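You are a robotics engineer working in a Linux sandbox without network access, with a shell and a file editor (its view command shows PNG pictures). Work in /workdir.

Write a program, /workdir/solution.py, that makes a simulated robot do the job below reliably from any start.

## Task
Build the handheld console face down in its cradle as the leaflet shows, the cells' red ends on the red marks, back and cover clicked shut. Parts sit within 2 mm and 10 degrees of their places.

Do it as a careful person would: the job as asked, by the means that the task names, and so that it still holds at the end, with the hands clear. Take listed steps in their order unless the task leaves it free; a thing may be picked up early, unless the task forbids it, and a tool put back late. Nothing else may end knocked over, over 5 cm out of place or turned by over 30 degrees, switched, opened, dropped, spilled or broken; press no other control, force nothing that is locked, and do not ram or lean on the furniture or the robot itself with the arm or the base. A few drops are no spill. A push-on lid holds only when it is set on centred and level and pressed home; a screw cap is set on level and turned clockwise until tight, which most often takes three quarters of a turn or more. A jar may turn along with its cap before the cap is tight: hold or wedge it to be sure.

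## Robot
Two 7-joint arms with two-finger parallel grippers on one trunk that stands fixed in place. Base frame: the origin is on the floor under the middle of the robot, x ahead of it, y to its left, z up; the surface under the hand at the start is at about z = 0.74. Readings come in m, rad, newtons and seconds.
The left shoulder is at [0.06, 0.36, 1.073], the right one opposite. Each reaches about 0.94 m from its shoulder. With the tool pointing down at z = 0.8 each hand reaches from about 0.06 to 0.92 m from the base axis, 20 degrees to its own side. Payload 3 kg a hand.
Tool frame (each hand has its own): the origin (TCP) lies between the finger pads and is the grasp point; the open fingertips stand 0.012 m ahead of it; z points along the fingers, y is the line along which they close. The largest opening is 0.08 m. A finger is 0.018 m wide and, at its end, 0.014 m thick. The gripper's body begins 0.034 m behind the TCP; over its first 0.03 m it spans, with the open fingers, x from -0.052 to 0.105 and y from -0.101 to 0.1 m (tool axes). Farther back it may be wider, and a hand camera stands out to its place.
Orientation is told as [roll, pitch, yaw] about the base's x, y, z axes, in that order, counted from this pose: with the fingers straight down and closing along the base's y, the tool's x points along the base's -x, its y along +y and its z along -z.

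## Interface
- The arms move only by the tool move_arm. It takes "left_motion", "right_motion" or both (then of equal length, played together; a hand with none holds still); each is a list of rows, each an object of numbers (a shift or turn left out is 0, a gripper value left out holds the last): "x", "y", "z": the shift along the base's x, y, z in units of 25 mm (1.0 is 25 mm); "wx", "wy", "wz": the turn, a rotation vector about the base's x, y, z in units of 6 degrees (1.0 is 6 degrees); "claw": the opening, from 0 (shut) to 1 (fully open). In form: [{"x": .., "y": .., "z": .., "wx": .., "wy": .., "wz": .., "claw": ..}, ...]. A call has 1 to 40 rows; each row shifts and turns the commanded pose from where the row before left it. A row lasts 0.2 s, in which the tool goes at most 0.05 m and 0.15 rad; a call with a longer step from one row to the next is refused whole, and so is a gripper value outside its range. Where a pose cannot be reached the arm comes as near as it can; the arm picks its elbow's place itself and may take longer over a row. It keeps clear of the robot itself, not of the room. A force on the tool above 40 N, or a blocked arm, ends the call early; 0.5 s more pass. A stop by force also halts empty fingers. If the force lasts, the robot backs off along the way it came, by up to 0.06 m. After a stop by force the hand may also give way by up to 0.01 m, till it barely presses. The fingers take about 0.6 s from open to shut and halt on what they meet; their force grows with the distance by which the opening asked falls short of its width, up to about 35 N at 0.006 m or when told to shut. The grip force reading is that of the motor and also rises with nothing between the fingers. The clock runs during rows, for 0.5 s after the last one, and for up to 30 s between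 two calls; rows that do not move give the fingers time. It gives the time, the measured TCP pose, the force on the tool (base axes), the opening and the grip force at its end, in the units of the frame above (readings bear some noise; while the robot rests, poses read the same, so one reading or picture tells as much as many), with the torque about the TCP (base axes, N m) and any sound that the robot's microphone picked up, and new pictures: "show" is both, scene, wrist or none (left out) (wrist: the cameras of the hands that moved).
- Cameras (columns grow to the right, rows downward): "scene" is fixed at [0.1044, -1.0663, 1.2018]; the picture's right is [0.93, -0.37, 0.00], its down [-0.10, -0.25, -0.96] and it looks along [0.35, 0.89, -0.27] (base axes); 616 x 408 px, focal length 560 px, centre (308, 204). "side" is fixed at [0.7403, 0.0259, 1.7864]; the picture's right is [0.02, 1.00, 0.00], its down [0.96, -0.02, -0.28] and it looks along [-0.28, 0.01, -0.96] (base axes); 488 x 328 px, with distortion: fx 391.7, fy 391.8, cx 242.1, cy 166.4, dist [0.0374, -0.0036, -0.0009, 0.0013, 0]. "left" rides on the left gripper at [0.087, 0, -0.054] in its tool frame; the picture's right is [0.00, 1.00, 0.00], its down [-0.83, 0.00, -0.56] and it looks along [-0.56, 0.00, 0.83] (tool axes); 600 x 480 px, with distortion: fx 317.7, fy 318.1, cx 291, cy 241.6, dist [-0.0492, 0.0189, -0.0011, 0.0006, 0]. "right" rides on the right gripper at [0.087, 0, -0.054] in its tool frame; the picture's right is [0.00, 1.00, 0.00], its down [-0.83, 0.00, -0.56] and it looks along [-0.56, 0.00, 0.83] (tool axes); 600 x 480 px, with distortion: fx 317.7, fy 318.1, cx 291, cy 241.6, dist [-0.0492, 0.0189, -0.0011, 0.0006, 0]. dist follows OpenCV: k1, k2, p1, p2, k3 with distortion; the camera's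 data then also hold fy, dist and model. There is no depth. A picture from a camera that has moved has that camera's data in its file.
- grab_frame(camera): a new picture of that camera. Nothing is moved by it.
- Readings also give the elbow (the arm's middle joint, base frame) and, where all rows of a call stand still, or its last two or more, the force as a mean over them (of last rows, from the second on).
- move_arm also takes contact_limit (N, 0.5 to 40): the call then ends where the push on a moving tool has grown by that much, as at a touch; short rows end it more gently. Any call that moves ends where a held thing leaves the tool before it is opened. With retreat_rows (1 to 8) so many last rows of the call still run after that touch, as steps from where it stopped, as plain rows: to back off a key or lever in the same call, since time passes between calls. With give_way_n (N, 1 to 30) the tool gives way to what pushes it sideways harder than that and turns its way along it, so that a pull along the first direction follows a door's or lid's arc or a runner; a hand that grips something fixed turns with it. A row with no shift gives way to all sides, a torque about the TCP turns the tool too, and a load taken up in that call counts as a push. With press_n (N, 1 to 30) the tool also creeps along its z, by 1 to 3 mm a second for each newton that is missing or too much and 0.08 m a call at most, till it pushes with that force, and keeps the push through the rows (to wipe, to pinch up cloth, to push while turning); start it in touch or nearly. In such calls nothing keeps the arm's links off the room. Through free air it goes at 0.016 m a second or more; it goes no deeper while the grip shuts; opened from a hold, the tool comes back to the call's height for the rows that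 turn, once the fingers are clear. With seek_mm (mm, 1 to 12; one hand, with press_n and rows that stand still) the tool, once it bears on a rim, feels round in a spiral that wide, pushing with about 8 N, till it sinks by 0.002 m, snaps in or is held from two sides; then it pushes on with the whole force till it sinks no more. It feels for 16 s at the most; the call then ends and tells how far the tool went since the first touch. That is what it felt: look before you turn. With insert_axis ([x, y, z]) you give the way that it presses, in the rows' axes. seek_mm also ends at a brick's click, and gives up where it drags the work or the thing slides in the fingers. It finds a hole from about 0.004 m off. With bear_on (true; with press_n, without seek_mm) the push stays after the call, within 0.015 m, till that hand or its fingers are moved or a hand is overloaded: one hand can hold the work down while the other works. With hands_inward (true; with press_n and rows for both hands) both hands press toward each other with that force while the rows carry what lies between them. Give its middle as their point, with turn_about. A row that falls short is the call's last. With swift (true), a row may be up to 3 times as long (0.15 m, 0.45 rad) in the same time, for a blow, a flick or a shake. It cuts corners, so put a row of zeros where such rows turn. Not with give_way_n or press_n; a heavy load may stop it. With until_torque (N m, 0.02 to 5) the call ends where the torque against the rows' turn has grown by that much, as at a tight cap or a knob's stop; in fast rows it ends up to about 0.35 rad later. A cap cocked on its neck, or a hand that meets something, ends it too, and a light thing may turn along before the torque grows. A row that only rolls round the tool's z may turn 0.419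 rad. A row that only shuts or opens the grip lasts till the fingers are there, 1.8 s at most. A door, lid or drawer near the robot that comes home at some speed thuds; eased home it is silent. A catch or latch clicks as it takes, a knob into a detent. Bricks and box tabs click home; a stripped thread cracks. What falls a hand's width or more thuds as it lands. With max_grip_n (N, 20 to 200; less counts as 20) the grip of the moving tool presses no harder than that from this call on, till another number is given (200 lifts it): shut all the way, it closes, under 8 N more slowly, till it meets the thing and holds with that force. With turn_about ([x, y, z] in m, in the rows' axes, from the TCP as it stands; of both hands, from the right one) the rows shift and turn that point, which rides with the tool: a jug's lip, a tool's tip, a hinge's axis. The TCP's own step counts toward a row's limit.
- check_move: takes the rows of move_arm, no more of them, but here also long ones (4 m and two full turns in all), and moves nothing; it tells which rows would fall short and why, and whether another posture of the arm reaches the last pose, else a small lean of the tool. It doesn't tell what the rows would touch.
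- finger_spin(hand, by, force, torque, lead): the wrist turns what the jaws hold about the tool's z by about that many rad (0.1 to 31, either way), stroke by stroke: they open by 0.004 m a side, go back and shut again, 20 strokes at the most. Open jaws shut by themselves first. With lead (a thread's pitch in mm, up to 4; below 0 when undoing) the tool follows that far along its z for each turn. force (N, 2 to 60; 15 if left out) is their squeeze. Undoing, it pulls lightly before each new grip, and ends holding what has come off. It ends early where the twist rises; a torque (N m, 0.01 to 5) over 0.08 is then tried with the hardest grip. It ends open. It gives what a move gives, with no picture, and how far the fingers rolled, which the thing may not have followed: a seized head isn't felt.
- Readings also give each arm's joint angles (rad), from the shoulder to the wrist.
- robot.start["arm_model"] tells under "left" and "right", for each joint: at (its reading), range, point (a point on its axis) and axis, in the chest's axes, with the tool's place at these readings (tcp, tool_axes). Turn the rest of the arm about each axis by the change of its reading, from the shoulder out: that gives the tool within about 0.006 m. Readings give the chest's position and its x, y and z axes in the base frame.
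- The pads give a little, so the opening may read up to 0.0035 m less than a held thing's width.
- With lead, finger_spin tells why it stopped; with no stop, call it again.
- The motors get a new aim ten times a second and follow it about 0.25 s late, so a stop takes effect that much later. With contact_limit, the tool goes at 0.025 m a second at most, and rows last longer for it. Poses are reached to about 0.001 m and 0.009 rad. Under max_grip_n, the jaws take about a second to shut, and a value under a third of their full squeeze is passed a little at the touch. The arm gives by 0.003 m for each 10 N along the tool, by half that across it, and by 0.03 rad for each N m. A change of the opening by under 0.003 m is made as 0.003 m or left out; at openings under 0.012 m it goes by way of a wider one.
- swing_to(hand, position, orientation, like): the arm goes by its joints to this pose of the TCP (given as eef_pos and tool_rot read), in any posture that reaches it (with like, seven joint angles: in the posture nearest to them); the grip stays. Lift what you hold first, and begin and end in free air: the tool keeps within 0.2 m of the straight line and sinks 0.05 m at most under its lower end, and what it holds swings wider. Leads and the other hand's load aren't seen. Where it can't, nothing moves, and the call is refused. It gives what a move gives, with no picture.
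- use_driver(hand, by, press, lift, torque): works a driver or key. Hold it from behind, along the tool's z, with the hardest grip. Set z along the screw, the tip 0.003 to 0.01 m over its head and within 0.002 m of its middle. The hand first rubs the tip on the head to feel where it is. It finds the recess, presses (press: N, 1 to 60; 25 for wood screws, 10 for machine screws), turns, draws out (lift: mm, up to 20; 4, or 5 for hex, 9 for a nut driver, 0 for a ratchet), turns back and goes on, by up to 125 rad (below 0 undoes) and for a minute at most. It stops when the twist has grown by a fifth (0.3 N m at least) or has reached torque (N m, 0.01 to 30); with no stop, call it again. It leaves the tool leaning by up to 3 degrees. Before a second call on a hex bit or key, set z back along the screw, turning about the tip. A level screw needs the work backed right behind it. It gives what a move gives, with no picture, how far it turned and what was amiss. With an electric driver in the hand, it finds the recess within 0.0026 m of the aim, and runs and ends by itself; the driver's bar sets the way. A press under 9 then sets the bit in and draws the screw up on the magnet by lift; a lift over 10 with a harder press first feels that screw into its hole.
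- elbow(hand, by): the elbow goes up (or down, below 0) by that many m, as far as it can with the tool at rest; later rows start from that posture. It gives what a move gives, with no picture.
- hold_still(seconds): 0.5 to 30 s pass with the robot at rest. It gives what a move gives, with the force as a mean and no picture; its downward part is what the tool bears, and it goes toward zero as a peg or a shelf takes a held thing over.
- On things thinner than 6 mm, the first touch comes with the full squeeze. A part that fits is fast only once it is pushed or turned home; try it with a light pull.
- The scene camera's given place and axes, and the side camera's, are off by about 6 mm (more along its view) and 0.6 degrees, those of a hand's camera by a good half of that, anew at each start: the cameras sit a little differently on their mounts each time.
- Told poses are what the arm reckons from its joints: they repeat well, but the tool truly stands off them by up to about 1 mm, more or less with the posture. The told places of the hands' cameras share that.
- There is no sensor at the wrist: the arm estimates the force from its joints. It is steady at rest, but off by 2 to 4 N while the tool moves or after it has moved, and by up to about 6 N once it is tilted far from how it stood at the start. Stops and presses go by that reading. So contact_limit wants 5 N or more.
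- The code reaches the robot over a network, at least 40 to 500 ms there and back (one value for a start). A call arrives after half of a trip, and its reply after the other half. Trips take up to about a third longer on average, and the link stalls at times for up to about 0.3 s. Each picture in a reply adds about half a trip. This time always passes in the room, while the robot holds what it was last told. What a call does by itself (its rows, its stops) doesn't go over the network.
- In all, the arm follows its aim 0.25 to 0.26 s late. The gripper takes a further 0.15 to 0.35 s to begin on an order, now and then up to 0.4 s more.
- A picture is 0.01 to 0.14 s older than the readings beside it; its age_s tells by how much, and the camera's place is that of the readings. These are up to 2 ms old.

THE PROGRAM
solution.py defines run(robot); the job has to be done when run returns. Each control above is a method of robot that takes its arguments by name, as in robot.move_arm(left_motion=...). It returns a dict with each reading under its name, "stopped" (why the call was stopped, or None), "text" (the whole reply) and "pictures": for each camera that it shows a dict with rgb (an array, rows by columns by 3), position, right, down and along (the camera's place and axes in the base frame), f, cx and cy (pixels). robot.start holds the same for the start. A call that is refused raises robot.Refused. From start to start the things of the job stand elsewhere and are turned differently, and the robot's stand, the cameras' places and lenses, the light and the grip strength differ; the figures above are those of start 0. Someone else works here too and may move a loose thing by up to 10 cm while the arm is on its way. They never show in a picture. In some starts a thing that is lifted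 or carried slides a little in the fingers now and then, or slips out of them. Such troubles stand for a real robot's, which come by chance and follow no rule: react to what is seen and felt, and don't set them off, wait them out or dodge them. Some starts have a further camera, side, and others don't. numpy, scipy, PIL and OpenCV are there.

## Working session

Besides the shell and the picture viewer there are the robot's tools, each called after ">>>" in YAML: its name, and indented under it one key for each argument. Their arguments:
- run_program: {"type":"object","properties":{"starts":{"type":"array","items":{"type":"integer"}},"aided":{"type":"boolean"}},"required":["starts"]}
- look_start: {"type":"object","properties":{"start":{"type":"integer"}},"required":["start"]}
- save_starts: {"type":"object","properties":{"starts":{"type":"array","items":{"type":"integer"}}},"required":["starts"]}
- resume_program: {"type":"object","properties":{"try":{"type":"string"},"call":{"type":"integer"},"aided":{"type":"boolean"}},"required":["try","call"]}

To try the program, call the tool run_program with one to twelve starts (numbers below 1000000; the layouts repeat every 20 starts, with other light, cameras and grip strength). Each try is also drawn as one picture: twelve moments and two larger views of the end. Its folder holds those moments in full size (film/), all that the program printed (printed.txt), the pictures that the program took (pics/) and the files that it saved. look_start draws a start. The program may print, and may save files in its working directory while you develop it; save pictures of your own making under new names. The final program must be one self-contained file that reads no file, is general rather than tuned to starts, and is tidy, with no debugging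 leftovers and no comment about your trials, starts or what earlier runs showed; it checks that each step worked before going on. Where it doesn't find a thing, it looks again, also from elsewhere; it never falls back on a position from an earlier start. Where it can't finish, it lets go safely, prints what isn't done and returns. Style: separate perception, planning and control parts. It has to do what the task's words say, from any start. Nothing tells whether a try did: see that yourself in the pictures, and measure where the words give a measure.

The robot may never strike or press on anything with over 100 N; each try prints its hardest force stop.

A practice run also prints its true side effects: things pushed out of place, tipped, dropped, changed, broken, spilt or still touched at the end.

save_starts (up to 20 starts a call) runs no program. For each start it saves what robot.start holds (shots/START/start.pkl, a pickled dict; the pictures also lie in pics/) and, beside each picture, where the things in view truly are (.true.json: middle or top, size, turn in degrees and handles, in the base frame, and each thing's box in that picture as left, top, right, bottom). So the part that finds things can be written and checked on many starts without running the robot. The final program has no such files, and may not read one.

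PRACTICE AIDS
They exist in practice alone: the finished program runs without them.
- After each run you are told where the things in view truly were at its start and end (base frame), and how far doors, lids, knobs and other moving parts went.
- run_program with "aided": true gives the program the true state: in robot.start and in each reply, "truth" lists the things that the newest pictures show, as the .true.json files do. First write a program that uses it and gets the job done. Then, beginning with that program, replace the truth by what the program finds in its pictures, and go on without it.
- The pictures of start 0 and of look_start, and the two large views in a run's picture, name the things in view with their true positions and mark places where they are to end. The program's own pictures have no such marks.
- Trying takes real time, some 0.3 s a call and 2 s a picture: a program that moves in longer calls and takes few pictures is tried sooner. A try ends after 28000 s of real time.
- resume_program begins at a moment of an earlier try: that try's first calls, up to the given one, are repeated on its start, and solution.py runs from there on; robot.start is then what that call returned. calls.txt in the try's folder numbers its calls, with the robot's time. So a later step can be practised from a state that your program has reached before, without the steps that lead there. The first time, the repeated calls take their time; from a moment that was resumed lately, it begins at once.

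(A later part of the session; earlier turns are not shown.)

>>> run_program:
  starts: [164,165,166,167,168,169,170,171,172,173,174,175]

```text
start 164: the program ran to its end; ended at 1196 s after 509 calls; force stops 0; side effects: none; picture: runs/055_start164/film.png
truly, at the start (base frame, m): cross key middle [0.462, -0.036, 0.759], turned 87.0 degrees; round key middle [0.544, -0.139, 0.759], turned 67.0 degrees; round key middle [0.499, -0.144, 0.759], turned 165.0 degrees; start key strip middle [0.604, -0.141, 0.759], turned 162.0 degrees; shoulder key middle [0.57, -0.397, 0.745], turned 148.0 degrees; shoulder key middle [0.524, -0.244, 0.759], turned 94.0 degrees; rubber pad middle [0.622, -0.189, 0.764], turned -90.0 degrees; rubber pad middle [0.622, -0.289, 0.764], turned -90.0 degrees; screen module middle [0.707, -0.199, 0.764], turned -90.0 degrees; loudspeaker middle [0.697, -0.355, 0.758], turned 104.0 degrees; circuit board middle [0.592, 0.221, 0.767], turned -90.0 degrees; back shell middle [0.697, 0.221, 0.765], turned -90.0 degrees; penlight cell middle [0.496, 0.166, 0.766], turned -90.0 degrees; penlight cell middle [0.496, 0.076, 0.766], turned -90.0 degrees; cell cover middle [0.588, 0.356, 0.761], turned 166.0 degrees; phono plug middle [0.598, -0.485, 0.746], turned -90.0 degrees
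truly, at the end (base frame, m): cross key middle [0.64, -0.064, 0.763], turned 90.0 degrees; round key middle [0.648, 0.053, 0.763], turned 78.0 degrees; round key middle [0.635, 0.037, 0.763], turned 177.0 degrees; start key strip middle [0.61, -0.009, 0.763], turned 90.0 degrees; shoulder key middle [0.675, -0.064, 0.768], turned -90.0 degrees; shoulder key middle [0.676, 0.044, 0.768], turned -90.0 degrees; rubber pad middle [0.641, -0.064, 0.77], turned -90.0 degrees; rubber pad middle [0.641, 0.044, 0.77], turned -89.0 degrees; screen module middle [0.645, -0.01, 0.766], turned -90.0 degrees; circuit board middle [0.637, -0.01, 0.778], turned -90.0 degrees; back shell middle [0.637, -0.009, 0.786], turned -90.0 degrees; penlight cell middle [0.628, -0.009, 0.793], turned 90.0 degrees; penlight cell middle [0.646, -0.009, 0.793], turned -90.0 degrees; cell cover middle [0.637, -0.009, 0.795], turned 90.0 degrees; patch lead middle [0.505, -0.506, 0.743]; patch lead middle [0.505, 0.483, 0.743]
Trying to seat the cover: the place is taken.
The console is built.

start 165: the program ran to its end; ended at 1378 s after 572 calls; force stops 0; side effects: none; picture: runs/055_start165/film.png
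truly, at the start (base frame, m): cross key middle [0.404, -0.097, 0.759], turned -27.0 degrees; round key middle [0.424, -0.168, 0.759], turned -1.0 degrees; round key middle [0.501, -0.003, 0.759], turned 59.0 degrees; start key strip middle [0.467, -0.389, 0.745], turned 116.0 degrees; shoulder key middle [0.508, 0.115, 0.759], turned -2.0 degrees; shoulder key middle [0.467, -0.097, 0.759], turned 93.0 degrees; rubber pad middle [0.572, -0.189, 0.764], turned -90.0 degrees; rubber pad middle [0.572, -0.289, 0.764], turned -90.0 degrees; screen module middle [0.657, -0.199, 0.764], turned -90.0 degrees; loudspeaker middle [0.69, -0.111, 0.758], turned -167.0 degrees; circuit board middle [0.542, 0.221, 0.767], turned -90.0 degrees; back shell middle [0.647, 0.221, 0.765], turned -90.0 degrees; penlight cell middle [0.446, 0.166, 0.766], turned -90.0 degrees; penlight cell middle [0.446, 0.076, 0.766], turned -90.0 degrees; cell cover middle [0.42, 0.348, 0.761], turned -29.0 degrees; front shell middle [0.587, -0.009, 0.77], turned -90.0 degrees
truly, at the end (base frame, m): cross key middle [0.591, -0.063, 0.763], turned 0.0 degrees; shoulder key middle [0.626, 0.045, 0.768], turned -90.0 degrees; shoulder key middle [0.626, -0.063, 0.768], turned -89.0 degrees; rubber pad middle [0.592, -0.063, 0.77], turned -89.0 degrees; rubber pad middle [0.592, 0.045, 0.77], turned -88.0 degrees; screen module middle [0.595, -0.009, 0.766], turned -90.0 degrees; loudspeaker middle [0.563, 0.045, 0.767], turned -135.0 degrees; circuit board middle [0.588, -0.009, 0.778], turned -90.0 degrees; back shell middle [0.588, -0.009, 0.786], turned -90.0 degrees; penlight cell middle [0.579, -0.009, 0.793], turned 90.0 degrees; penlight cell middle [0.597, -0.009, 0.793], turned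 -90.0 degrees; cell cover middle [0.588, -0.009, 0.795], turned -90.0 degrees; patch lead middle [0.455, -0.506, 0.743]; patch lead middle [0.455, 0.483, 0.743]; patch lead middle [0.456, 0.551, 0.743]; patch lead middle [0.456, -0.575, 0.743]
Trying to seat the right shoulder key: the part has slid in the fingers.
Trying to seat the start key strip: the part slipped out of the fingers.
Trying to seat the near cell: the part slipped out of the fingers.
Trying to seat the cover: the place is taken.
The console is built.

start 166: the program ran to its end; ended at 1249 s after 487 calls; force stops 0; side effects: none; picture: runs/055_start166/film.png
truly, at the start (base frame, m): cross key middle [0.405, -0.055, 0.759], turned 115.0 degrees; round key middle [0.475, 0.189, 0.759], turned -98.0 degrees; round key middle [0.45, 0.114, 0.759], turned -173.0 degrees; start key strip middle [0.51, 0.026, 0.759], turned 132.0 degrees; shoulder key middle [0.477, -0.186, 0.759], turned -123.0 degrees; shoulder key middle [0.477, -0.289, 0.745], turned -178.0 degrees; rubber pad middle [0.572, -0.089, 0.764], turned -90.0 degrees; rubber pad middle [0.572, -0.189, 0.764], turned -90.0 degrees; screen module middle [0.657, -0.099, 0.764], turned -90.0 degrees; loudspeaker middle [0.737, -0.238, 0.748], turned -104.0 degrees; circuit board middle [0.542, 0.321, 0.767], turned -90.0 degrees; back shell middle [0.647, 0.321, 0.765], turned -90.0 degrees; penlight cell middle [0.446, 0.266, 0.766], turned -90.0 degrees; penlight cell middle [0.446, 0.176, 0.766], turned -90.0 degrees; cell cover middle [0.485, 0.45, 0.763], turned -137.0 degrees; front shell middle [0.587, 0.091, 0.77], turned -90.0 degrees
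truly, at the end (base frame, m): cross key middle [0.592, 0.038, 0.763], turned 90.0 degrees; start key strip middle [0.56, 0.091, 0.763], turned 90.0 degrees; shoulder key middle [0.626, 0.038, 0.768], turned -90.0 degrees; shoulder key middle [0.626, 0.146, 0.768], turned -90.0 degrees; rubber pad middle [0.592, 0.038, 0.77], turned -89.0 degrees; rubber pad middle [0.592, 0.146, 0.77], turned -88.0 degrees; screen module middle [0.596, 0.091, 0.766], turned -90.0 degrees; loudspeaker middle [0.562, 0.146, 0.767], turned -81.0 degrees; circuit board middle [0.588, 0.092, 0.778], turned -90.0 degrees; back shell middle [0.587, 0.091, 0.786], turned -90.0 degrees; cell cover middle [0.587, 0.091, 0.795], turned -90.0 degrees; patch lead middle [0.456, -0.475, 0.743]; patch lead middle [0.455, 0.583, 0.743]; patch lead middle [0.455, -0.406, 0.743]; monitor plug middle [0.551, -0.497, 0.746], turned -90.0 degrees; monitor plug middle [0.551, -0.455, 0.746], turned -90.0 degrees
The console is built.

start 167: the program ran to its end; ended at 2197 s after 777 calls; force stops 0; side effects: none; picture: runs/055_start167/film.png
truly, at the start (base frame, m): cross key middle [0.589, 0.017, 0.759], turned 103.0 degrees; round key middle [0.514, -0.072, 0.759], turned -157.0 degrees; round key middle [0.597, 0.089, 0.759], turned -21.0 degrees; start key strip middle [0.549, -0.383, 0.744], turned -168.0 degrees; shoulder key middle [0.602, -0.124, 0.759], turned 9.0 degrees; shoulder key middle [0.513, -0.332, 0.759], turned 41.0 degrees; rubber pad middle [0.672, -0.189, 0.764], turned -90.0 degrees; rubber pad middle [0.672, -0.289, 0.764], turned -90.0 degrees; screen module middle [0.757, -0.199, 0.764], turned -90.0 degrees; loudspeaker middle [0.765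, 0.012, 0.758], turned -77.0 degrees; circuit board middle [0.642, 0.221, 0.767], turned -90.0 degrees; back shell middle [0.775, 0.308, 0.765], turned -7.0 degrees; penlight cell middle [0.546, 0.166, 0.766], turned -90.0 degrees; penlight cell middle [0.546, 0.076, 0.766], turned -90.0 degrees; cell cover middle [0.515, 0.251, 0.763], turned -148.0 degrees; front shell middle [0.687, -0.009, 0.77], turned -90.0 degrees
truly, at the end (base frame, m): cross key middle [0.692, -0.063, 0.763], turned 90.0 degrees; round key middle [0.699, 0.053, 0.763], turned -152.0 degrees; round key middle [0.686, 0.037, 0.763], turned -35.0 degrees; start key strip middle [0.661, -0.009, 0.763], turned -90.0 degrees; shoulder key middle [0.726, -0.063, 0.768], turned -90.0 degrees; shoulder key middle [0.726, 0.045, 0.768], turned -90.0 degrees; rubber pad middle [0.691, -0.063, 0.77], turned -91.0 degrees; rubber pad middle [0.692, 0.045, 0.77], turned -89.0 degrees; screen module middle [0.696, -0.009, 0.766], turned -90.0 degrees; loudspeaker middle [0.663, 0.046, 0.767], turned -76.0 degrees; circuit board middle [0.688, -0.009, 0.778], turned -90.0 degrees; back shell middle [0.688, -0.009, 0.786], turned -90.0 degrees; penlight cell middle [0.697, -0.009, 0.793], turned -90.0 degrees; penlight cell middle [0.679, -0.009, 0.793], turned 90.0 degrees; cell cover middle [0.688, -0.009, 0.795], turned -90.0 degrees; patch lead middle [0.555, 0.483, 0.743]
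Trying to seat the start key strip: the part has slid in the fingers.
Trying to seat the purple pad: the part slipped out of the fingers.
Trying to seat the purple pad: the part slipped out of the fingers.
Trying to seat the purple pad: the part slipped out of the fingers.
Trying to seat the back shell: the part has slid in the fingers.
Trying to seat the back shell: the part slipped out of the fingers.
Trying to seat the back shell: the part has slid in the fingers.
Trying to seat the back shell: the part slipped out of the fingers.
Trying to seat the back shell: the part has slid in the fingers.
Trying to seat the far cell: the part has slid in the fingers.
The console is built.

start 168: the program ran to its end; ended at 1751 s after 658 calls; force stops 0; side effects: none; picture: runs/055_start168/film.png
truly, at the start (base frame, m): cross key middle [0.443, -0.073, 0.751], turned -87.0 degrees; round key middle [0.565, 0.132, 0.759], turned -105.0 degrees; round key middle [0.528, -0.02, 0.759], turned 158.0 degrees; start key strip middle [0.48, -0.331, 0.744], turned -41.0 degrees; shoulder key middle [0.428, 0.137, 0.745], turned -82.0 degrees; shoulder key middle [0.585, -0.18, 0.759], turned -172.0 degrees; rubber pad middle [0.622, -0.139, 0.764], turned -90.0 degrees; rubber pad middle [0.622, -0.239, 0.764], turned -90.0 degrees; screen module middle [0.707, -0.149, 0.764], turned -90.0 degrees; loudspeaker middle [0.72, -0.296, 0.758], turned 81.0 degrees; circuit board middle [0.592, 0.271, 0.767], turned -90.0 degrees; back shell middle [0.706, 0.362, 0.765], turned 104.0 degrees; penlight cell middle [0.496, 0.216, 0.766], turned -90.0 degrees; penlight cell middle [0.496, 0.126, 0.766], turned -90.0 degrees; cell cover middle [0.579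, 0.41, 0.759], turned -7.0 degrees; phono plug middle [0.599, -0.435, 0.746], turned -90.0 degrees
truly, at the end (base frame, m): cross key middle [0.641, -0.013, 0.763], turned -90.0 degrees; shoulder key middle [0.675, 0.095, 0.768], turned -90.0 degrees; shoulder key middle [0.675, -0.013, 0.768], turned -89.0 degrees; rubber pad middle [0.641, -0.013, 0.77], turned -89.0 degrees; rubber pad middle [0.642, 0.095, 0.77], turned -88.0 degrees; screen module middle [0.645, 0.041, 0.766], turned -90.0 degrees; circuit board middle [0.637, 0.041, 0.778], turned -90.0 degrees; back shell middle [0.637, 0.041, 0.786], turned -90.0 degrees; penlight cell middle [0.766, 0.176, 0.759], turned -90.0 degrees; penlight cell middle [0.628, 0.041, 0.793], turned 90.0 degrees; cell cover middle [0.579, 0.411, 0.759], turned -6.0 degrees; patch lead middle [0.506, -0.525, 0.743]; patch lead middle [0.505, 0.533, 0.743]; patch lead middle [0.505, -0.456, 0.743]; patch lead middle [0.506, 0.601, 0.743]; monitor plug middle [0.601, -0.505, 0.746], turned -90.0 degrees
Trying to seat the cross key: the fingers met something on their way down.
Trying to seat the far cell: the part slipped out of the fingers.
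Stopped: the far cell was not found. Not fitted: far cell, cover.

start 169: the program ran to its end; ended at 1155 s after 506 calls; force stops 0; side effects: none; picture: runs/055_start169/film.png
truly, at the start (base frame, m): cross key middle [0.407, 0.037, 0.759], turned 176.0 degrees; round key middle [0.451, -0.032, 0.759], turned -23.0 degrees; round key middle [0.405, 0.202, 0.759], turned -35.0 degrees; start key strip middle [0.517, -0.158, 0.759], turned -104.0 degrees; shoulder key middle [0.395, -0.245, 0.754], turned 168.0 degrees; shoulder key middle [0.465, 0.047, 0.759], turned -137.0 degrees; rubber pad middle [0.572, -0.089, 0.764], turned -90.0 degrees; rubber pad middle [0.572, -0.189, 0.764], turned -90.0 degrees; screen module middle [0.657, -0.099, 0.764], turned -90.0 degrees; loudspeaker middle [0.69, -0.236, 0.758], turned 96.0 degrees; circuit board middle [0.542, 0.321, 0.767], turned -90.0 degrees; back shell middle [0.647, 0.321, 0.765], turned -90.0 degrees; penlight cell middle [0.446, 0.266, 0.766], turned -90.0 degrees; penlight cell middle [0.446, 0.176, 0.766], turned -90.0 degrees; cell cover middle [0.45, 0.348, 0.763], turned 136.0 degrees; phono plug middle [0.549, -0.385, 0.746], turned -90.0 degrees
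truly, at the end (base frame, m): cross key middle [0.591, 0.037, 0.763], turned 179.0 degrees; round key middle [0.586, 0.137, 0.763], turned -52.0 degrees; start key strip middle [0.561, 0.091, 0.763], turned -90.0 degrees; shoulder key middle [0.625, 0.037, 0.768], turned -91.0 degrees; shoulder key middle [0.627, 0.145, 0.768], turned -90.0 degrees; rubber pad middle [0.591, 0.037, 0.77], turned -89.0 degrees; rubber pad middle [0.592, 0.145, 0.77], turned -89.0 degrees; screen module middle [0.595, 0.091, 0.766], turned -90.0 degrees; loudspeaker middle [0.563, 0.146, 0.767], turned 126.0 degrees; circuit board middle [0.587, 0.091, 0.778], turned -90.0 degrees; back shell middle [0.587, 0.091, 0.786], turned -90.0 degrees; penlight cell middle [0.579, 0.091, 0.793], turned 90.0 degrees; penlight cell middle [0.597, 0.091, 0.793], turned -90.0 degrees; cell cover middle [0.587, 0.091, 0.795], turned 90.0 degrees; patch lead middle [0.456, -0.475, 0.743]; patch lead middle [0.455, 0.583, 0.743]
The console is built.

start 170: the program ran to its end; ended at 1479 s after 568 calls; force stops 0; side effects: none; picture: runs/055_start170/film.png
truly, at the start (base frame, m): cross key middle [0.475, -0.257, 0.759], turned -127.0 degrees; round key middle [0.417, 0.038, 0.759], turned 170.0 degrees; round key middle [0.49, 0.038, 0.759], turned -70.0 degrees; start key strip middle [0.516, -0.028, 0.759], turned -124.0 degrees; shoulder key middle [0.558, -0.297, 0.745], turned -3.0 degrees; shoulder key middle [0.394, -0.064, 0.744], turned 89.0 degrees; rubber pad middle [0.572, -0.089, 0.764], turned -90.0 degrees; rubber pad middle [0.572, -0.189, 0.764], turned -90.0 degrees; screen module middle [0.657, -0.099, 0.764], turned -90.0 degrees; loudspeaker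 middle [0.707, -0.279, 0.744], turned -9.0 degrees; circuit board middle [0.542, 0.321, 0.767], turned -90.0 degrees; back shell middle [0.647, 0.321, 0.765], turned -90.0 degrees; penlight cell middle [0.446, 0.266, 0.766], turned -90.0 degrees; penlight cell middle [0.446, 0.176, 0.766], turned -90.0 degrees; cell cover middle [0.438, 0.394, 0.763], turned 83.0 degrees; phono plug middle [0.548, -0.385, 0.746], turned -90.0 degrees
truly, at the end (base frame, m): cross key middle [0.592, 0.037, 0.763], turned -90.0 degrees; start key strip middle [0.561, 0.092, 0.763], turned -88.0 degrees; shoulder key middle [0.627, 0.145, 0.768], turned -90.0 degrees; shoulder key middle [0.626, 0.037, 0.768], turned -90.0 degrees; rubber pad middle [0.592, 0.037, 0.77], turned -88.0 degrees; rubber pad middle [0.592, 0.146, 0.77], turned -88.0 degrees; screen module middle [0.596, 0.092, 0.766], turned -90.0 degrees; loudspeaker middle [0.563, 0.146, 0.767], turned 45.0 degrees; circuit board middle [0.588, 0.091, 0.778], turned -90.0 degrees; back shell middle [0.588, 0.091, 0.786], turned -90.0 degrees; penlight cell middle [0.579, 0.091, 0.793], turned 91.0 degrees; penlight cell middle [0.597, 0.091, 0.793], turned -90.0 degrees; cell cover middle [0.588, 0.091, 0.795], turned 90.0 degrees; patch lead middle [0.455, -0.475, 0.743]; patch lead middle [0.455, 0.583, 0.743]; patch lead middle [0.455, -0.406, 0.743]
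Trying to seat the start key strip: the part slipped out of the fingers.
Trying to seat the start key strip: the hand was stopped.
Trying to seat the back shell: the part slipped out of the fingers.
The console is built.

start 171: the program ran to its end; ended at 1410 s after 581 calls; force stops 0; side effects: none; picture: runs/055_start171/film.png
truly, at the start (base frame, m): cross key middle [0.577, -0.154, 0.759], turned -109.0 degrees; round key middle [0.65, -0.151, 0.759], turned 29.0 degrees; round key middle [0.565, -0.097, 0.759], turned 14.0 degrees; start key strip middle [0.547, -0.343, 0.744], turned -90.0 degrees; shoulder key middle [0.565, 0.034, 0.759], turned -104.0 degrees; shoulder key middle [0.664, -0.321, 0.759], turned 37.0 degrees; rubber pad middle [0.722, -0.239, 0.764], turned -90.0 degrees; rubber pad middle [0.722, -0.339, 0.764], turned -90.0 degrees; screen module middle [0.807, -0.249, 0.764], turned -90.0 degrees; loudspeaker middle [0.773, -0.184, 0.758], turned -65.0 degrees; circuit board middle [0.692, 0.171, 0.767], turned -90.0 degrees; back shell middle [0.825, 0.233, 0.765], turned 158.0 degrees; penlight cell middle [0.596, 0.116, 0.766], turned -90.0 degrees; penlight cell middle [0.596, 0.026, 0.766], turned -90.0 degrees; cell cover middle [0.54, 0.206, 0.759], turned 115.0 degrees; patch lead middle [0.605, -0.556, 0.743]
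truly, at the end (base frame, m): cross key middle [0.741, -0.113, 0.763], turned -90.0 degrees; round key middle [0.749, 0.003, 0.763], turned 41.0 degrees; round key middle [0.736, -0.013, 0.763], turned 19.0 degrees; start key strip middle [0.711, -0.059, 0.763], turned -91.0 degrees; shoulder key middle [0.777, -0.005, 0.768], turned -90.0 degrees; shoulder key middle [0.776, -0.114, 0.768], turned -90.0 degrees; rubber pad middle [0.741, -0.113, 0.77], turned -90.0 degrees; rubber pad middle [0.743, -0.005, 0.77], turned -88.0 degrees; screen module middle [0.746, -0.059, 0.766], turned -91.0 degrees; loudspeaker middle [0.714, -0.004, 0.767], turned -50.0 degrees; circuit board middle [0.737, -0.059, 0.778], turned -91.0 degrees; back shell middle [0.738, -0.059, 0.786], turned -90.0 degrees; penlight cell middle [0.729, -0.059, 0.793], turned 90.0 degrees; penlight cell middle [0.747, -0.059, 0.793], turned -90.0 degrees; cell cover middle [0.738, -0.059, 0.795], turned 90.0 degrees; patch lead middle [0.606, 0.501, 0.743]
Trying to seat the cover: the place is taken.
The console is built.

start 172: the program ran to its end; ended at 1235 s after 515 calls; force stops 0; side effects: none; picture: runs/055_start172/film.png
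truly, at the start (base frame, m): cross key middle [0.488, -0.009, 0.745], turned -169.0 degrees; round key middle [0.601, -0.365, 0.759], turned 101.0 degrees; round key middle [0.576, -0.146, 0.759], turned 144.0 degrees; start key strip middle [0.587, -0.067, 0.759], turned -133.0 degrees; shoulder key middle [0.564, -0.334, 0.759], turned -173.0 degrees; shoulder key middle [0.479, -0.36, 0.744], turned 94.0 degrees; rubber pad middle [0.672, -0.189, 0.764], turned -90.0 degrees; rubber pad middle [0.672, -0.289, 0.764], turned -90.0 degrees; screen module middle [0.757, -0.199, 0.764], turned -90.0 degrees; loudspeaker middle [0.718, -0.395, 0.744], turned -20.0 degrees; circuit board middle [0.642, 0.221, 0.767], turned -90.0 degrees; back shell middle [0.755, 0.22, 0.765], turned -90.0 degrees; penlight cell middle [0.546, 0.166, 0.766], turned -90.0 degrees; penlight cell middle [0.546, 0.076, 0.766], turned -90.0 degrees; cell cover middle [0.488, 0.163, 0.759], turned 161.0 degrees; front shell middle [0.687, -0.009, 0.77], turned -90.0 degrees
truly, at the end (base frame, m): cross key middle [0.691, -0.064, 0.763], turned 179.0 degrees; start key strip middle [0.66, -0.009, 0.763], turned -90.0 degrees; shoulder key middle [0.726, 0.045, 0.768], turned -91.0 degrees; shoulder key middle [0.726, -0.063, 0.768], turned -90.0 degrees; rubber pad middle [0.691, -0.063, 0.77], turned -89.0 degrees; rubber pad middle [0.692, 0.045, 0.77], turned -89.0 degrees; screen module middle [0.695, -0.009, 0.766], turned -90.0 degrees; loudspeaker middle [0.663, 0.046, 0.767], turned 9.0 degrees; circuit board middle [0.687, -0.009, 0.778], turned -90.0 degrees; back shell middle [0.688, -0.009, 0.786], turned -90.0 degrees; penlight cell middle [0.697, -0.009, 0.793],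 turned -90.0 degrees; penlight cell middle [0.679, -0.009, 0.793], turned 90.0 degrees; cell cover middle [0.688, -0.009, 0.795], turned 90.0 degrees; patch lead middle [0.555, -0.506, 0.743]; patch lead middle [0.555, 0.483, 0.743]; patch lead middle [0.556, 0.551, 0.743]
The console is built.

start 173: the program ran to its end; ended at 1507 s after 595 calls; force stops 0; side effects: none; picture: runs/055_start173/film.png
truly, at the start (base frame, m): cross key middle [0.534, 0.09, 0.745], turned 85.0 degrees; round key middle [0.595, -0.067, 0.759], turned 59.0 degrees; round key middle [0.67, -0.235, 0.759], turned 112.0 degrees; start key strip middle [0.555, -0.06, 0.759], turned -43.0 degrees; shoulder key middle [0.656, 0.062, 0.759], turned 80.0 degrees; shoulder key middle [0.539, -0.167, 0.745], turned 71.0 degrees; rubber pad middle [0.722, -0.089, 0.764], turned -90.0 degrees; rubber pad middle [0.722, -0.189, 0.764], turned -90.0 degrees; screen module middle [0.807, -0.099, 0.764], turned -90.0 degrees; loudspeaker middle [0.799, -0.258, 0.758], turned -166.0 degrees; circuit board middle [0.692, 0.321, 0.767], turned -90.0 degrees; back shell middle [0.785, 0.314, 0.765], turned -88.0 degrees; penlight cell middle [0.596, 0.266, 0.766], turned -90.0 degrees; penlight cell middle [0.596, 0.176, 0.766], turned -90.0 degrees; cell cover middle [0.651, 0.433, 0.763], turned -169.0 degrees; front shell middle [0.737, 0.091, 0.77], turned -90.0 degrees
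truly, at the end (base frame, m): cross key middle [0.742, 0.037, 0.763], turned 90.0 degrees; round key middle [0.735, 0.137, 0.763], turned -169.0 degrees; start key strip middle [0.71, 0.09, 0.763], turned -90.0 degrees; shoulder key middle [0.776, 0.037, 0.768], turned -89.0 degrees; shoulder key middle [0.776, 0.145, 0.768], turned -89.0 degrees; rubber pad middle [0.742, 0.037, 0.77], turned -88.0 degrees; rubber pad middle [0.742, 0.145, 0.77], turned -88.0 degrees; screen module middle [0.745, 0.091, 0.766], turned -89.0 degrees; loudspeaker middle [0.712, 0.146, 0.767], turned -82.0 degrees; circuit board middle [0.737, 0.091, 0.778], turned -90.0 degrees; back shell middle [0.737, 0.091, 0.786], turned -89.0 degrees; penlight cell middle [0.728, 0.091, 0.793], turned 90.0 degrees; penlight cell middle [0.747, 0.091, 0.793], turned -89.0 degrees; cell cover middle [0.737, 0.091, 0.795], turned 91.0 degrees; patch lead middle [0.605, -0.475, 0.743]; patch lead middle [0.605, 0.583, 0.743]
Trying to seat the left shoulder key: the place is taken.
The console is built.

start 174: the program ran to its end; ended at 1511 s after 536 calls; force stops 1, the hardest at 40 N; side effects: none; picture: runs/055_start174/film.png
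truly, at the start (base frame, m): cross key middle [0.491, 0.132, 0.759], turned 118.0 degrees; round key middle [0.411, -0.172, 0.759], turned -88.0 degrees; round key middle [0.434, -0.009, 0.759], turned -100.0 degrees; start key strip middle [0.486, -0.334, 0.744], turned 177.0 degrees; shoulder key middle [0.48, -0.05, 0.759], turned 93.0 degrees; shoulder key middle [0.413, 0.067, 0.759], turned 27.0 degrees; rubber pad middle [0.572, -0.139, 0.764], turned -90.0 degrees; rubber pad middle [0.572, -0.239, 0.764], turned -90.0 degrees; screen module middle [0.657, -0.149, 0.764], turned -90.0 degrees; loudspeaker middle [0.691, -0.262, 0.758], turned -69.0 degrees; circuit board middle [0.542, 0.271, 0.767], turned -90.0 degrees; back shell middle [0.636, 0.336, 0.765], turned -97.0 degrees; penlight cell middle [0.446, 0.216, 0.766], turned -90.0 degrees; penlight cell middle [0.446, 0.126, 0.766], turned -90.0 degrees; cell cover middle [0.395, 0.288, 0.761], turned 152.0 degrees; front shell middle [0.587, 0.041, 0.77], turned -90.0 degrees
truly, at the end (base frame, m): shoulder key middle [0.626, -0.013, 0.768], turned -90.0 degrees; shoulder key middle [0.626, 0.095, 0.768], turned -90.0 degrees; rubber pad middle [0.592, -0.013, 0.77], turned -88.0 degrees; rubber pad middle [0.592, 0.095, 0.77], turned -88.0 degrees; screen module middle [0.596, 0.041, 0.766], turned -90.0 degrees; loudspeaker middle [0.563, 0.096, 0.767], turned -30.0 degrees; circuit board middle [0.587, 0.041, 0.778], turned -90.0 degrees; back shell middle [0.588, 0.041, 0.786], turned -90.0 degrees; penlight cell middle [0.597, 0.041, 0.793], turned -90.0 degrees; cell cover middle [0.588, 0.041, 0.795], turned 90.0 degrees; patch lead middle [0.456, -0.525, 0.743]; patch lead middle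 [0.455, 0.533, 0.743]; patch lead middle [0.455, -0.456, 0.743]; patch lead middle [0.456, 0.601, 0.743]; monitor plug middle [0.551, -0.505, 0.746], turned -90.0 degrees; phono plug middle [0.549, -0.477, 0.746], turned -90.0 degrees
Trying to seat the far cell: the hand met something on its way.
The console is built.

start 175: the program ran to its end; ended at 1455 s after 540 calls; force stops 0; side effects: none; picture: runs/055_start175/film.png
truly, at the start (base frame, m): cross key middle [0.676, -0.289, 0.745], turned -17.0 degrees; round key middle [0.497, 0.127, 0.759], turned 107.0 degrees; round key middle [0.441, 0.135, 0.759], turned -178.0 degrees; start key strip middle [0.445, -0.007, 0.759], turned 100.0 degrees; shoulder key middle [0.44, -0.385, 0.744], turned -52.0 degrees; shoulder key middle [0.383, -0.055, 0.759], turned 7.0 degrees; rubber pad middle [0.522, -0.189, 0.764], turned -90.0 degrees; rubber pad middle [0.522, -0.289, 0.764], turned -90.0 degrees; screen module middle [0.607, -0.199, 0.764], turned -90.0 degrees; loudspeaker middle [0.566, -0.135, 0.758], turned 91.0 degrees; circuit board middle [0.492, 0.221, 0.767], turned -90.0 degrees; back shell middle [0.597, 0.221, 0.765], turned -90.0 degrees; penlight cell middle [0.396, 0.166, 0.766], turned -90.0 degrees; penlight cell middle [0.396, 0.076, 0.766], turned -90.0 degrees; cell cover middle [0.397, 0.35, 0.763], turned 0.0 degrees; handheld leaflet middle [0.774, 0.037, 0.873], turned -90.0 degrees
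truly, at the end (base frame, m): cross key middle [0.541, -0.063, 0.763], turned 0.0 degrees; round key middle [0.549, 0.053, 0.763], turned 90.0 degrees; round key middle [0.536, 0.037, 0.763], turned 168.0 degrees; start key strip middle [0.51, -0.01, 0.763], turned 89.0 degrees; shoulder key middle [0.576, 0.045, 0.768], turned -90.0 degrees; shoulder key middle [0.575, -0.063, 0.768], turned -91.0 degrees; rubber pad middle [0.541, -0.063, 0.77], turned -90.0 degrees; rubber pad middle [0.542, 0.044, 0.77], turned -89.0 degrees; screen module middle [0.545, -0.009, 0.766], turned -90.0 degrees; loudspeaker middle [0.513, 0.046, 0.767], turned 104.0 degrees; circuit board middle [0.537, -0.009, 0.778], turned -90.0 degrees; back shell middle [0.537, -0.009, 0.786], turned -90.0 degrees; penlight cell middle [0.528, -0.009, 0.793], turned 89.0 degrees; penlight cell middle [0.546, -0.009, 0.793], turned -90.0 degrees; cell cover middle [0.537, -0.009, 0.795], turned -90.0 degrees; patch lead middle [0.405, -0.506, 0.743]
Trying to seat the left shoulder key: the fingers met something on their way down.
Trying to seat the right shoulder key: the part slipped out of the fingers.
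The console is built.
```

```bash
cd /workdir; ls runs/055_start168/pics | tail -60 | tr '\n' ' '; echo; tail -75 runs/055_start168/calls.txt | cut -c1-150 | head -20; grep -n "stop" runs/055_start174/calls.txt | cut -c1-200 | tail -5; cat tools/mont.py
```

```text
683_left.json 683_left.png 684_left.json 684_left.png 686_left.json 686_left.png 688_right.json 688_right.png 689_right.json 689_right.png 690_right.json 690_right.png 691_right.json 691_right.png 692_right.json 692_right.png 693_right.json 693_right.png 694_right.json 694_right.png 695_right.json 695_right.png 696_right.json 696_right.png 697_right.json 697_right.png 698_right.json 698_right.png 699_right.json 699_right.png 701_left.json 701_left.png 702_left.json 702_left.png 703_left.json 703_left.png 704_left.json 704_left.png 705_left.json 705_left.png 706_left.json 706_left.png 707_left.json 707_left.png 709_left.json 709_left.png 710_left.json 710_left.png 711_left.json 711_left.png 712_left.json 712_left.png 715_right.json 715_right.png 717_right.json 717_right.png 719_right.json 719_right.png 720_right.json 720_right.png 
584 1454.4 s move_arm
585 1460.0 s move_arm
586 1461.9 s move_arm
587 1477.0 s move_arm
588 1479.1 s move_arm
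589 1481.5 s move_arm
590 1483.6 s move_arm
591 1487.9 s move_arm
592 1491.8 s swing_to
593 1495.5 s move_arm
594 1498.2 s move_arm
595 1500.6 s move_arm
596 1502.8 s move_arm
597 1508.7 s move_arm
598 1511.4 s move_arm
599 1514.2 s move_arm
600 1516.9 s move_arm
601 1520.3 s move_arm
602 1523.7 s move_arm
603 1525.8 s move_arm
# mont.py RUN [a:b] [cols]: thumbnails of a try's pictures -> view/mont.png
import sys,glob,json,os,numpy as np,cv2
d=glob.glob('/workdir/runs/'+sys.argv[1])[0]
a,b=map(int,sys.argv[2].split(':')) if len(sys.argv)>2 else (1,9999)
cols=int(sys.argv[3]) if len(sys.argv)>3 else 18
fs=[f for f in sorted(glob.glob(d+'/pics/*.png')) if a<=int(os.path.basename(f).split('_')[0])<=b]
w=1800//cols; h=w*4//5
M=np.zeros(((len(fs)+cols-1)//cols*h,cols*w,3),np.uint8)
for k,f in enumerate(fs):
    im=cv2.resize(cv2.imread(f),(w,h),interpolation=cv2.INTER_AREA); im=np.clip(255*(im/230.)**0.7,0,255).astype(np.uint8)
    n=os.path.basename(f)[:5].replace('_','')
    cv2.putText(im,n,(2,11),0,0.4,(255,255,255),3); cv2.putText(im,n,(2,11),0,0.4,(0,0,200),1)
    M[k//cols*h:k//cols*h+h,k%cols*w:k%cols*w+w]=im
cv2.imwrite('/workdir/view/mont.png',M); print(len(fs),M.shape)
```

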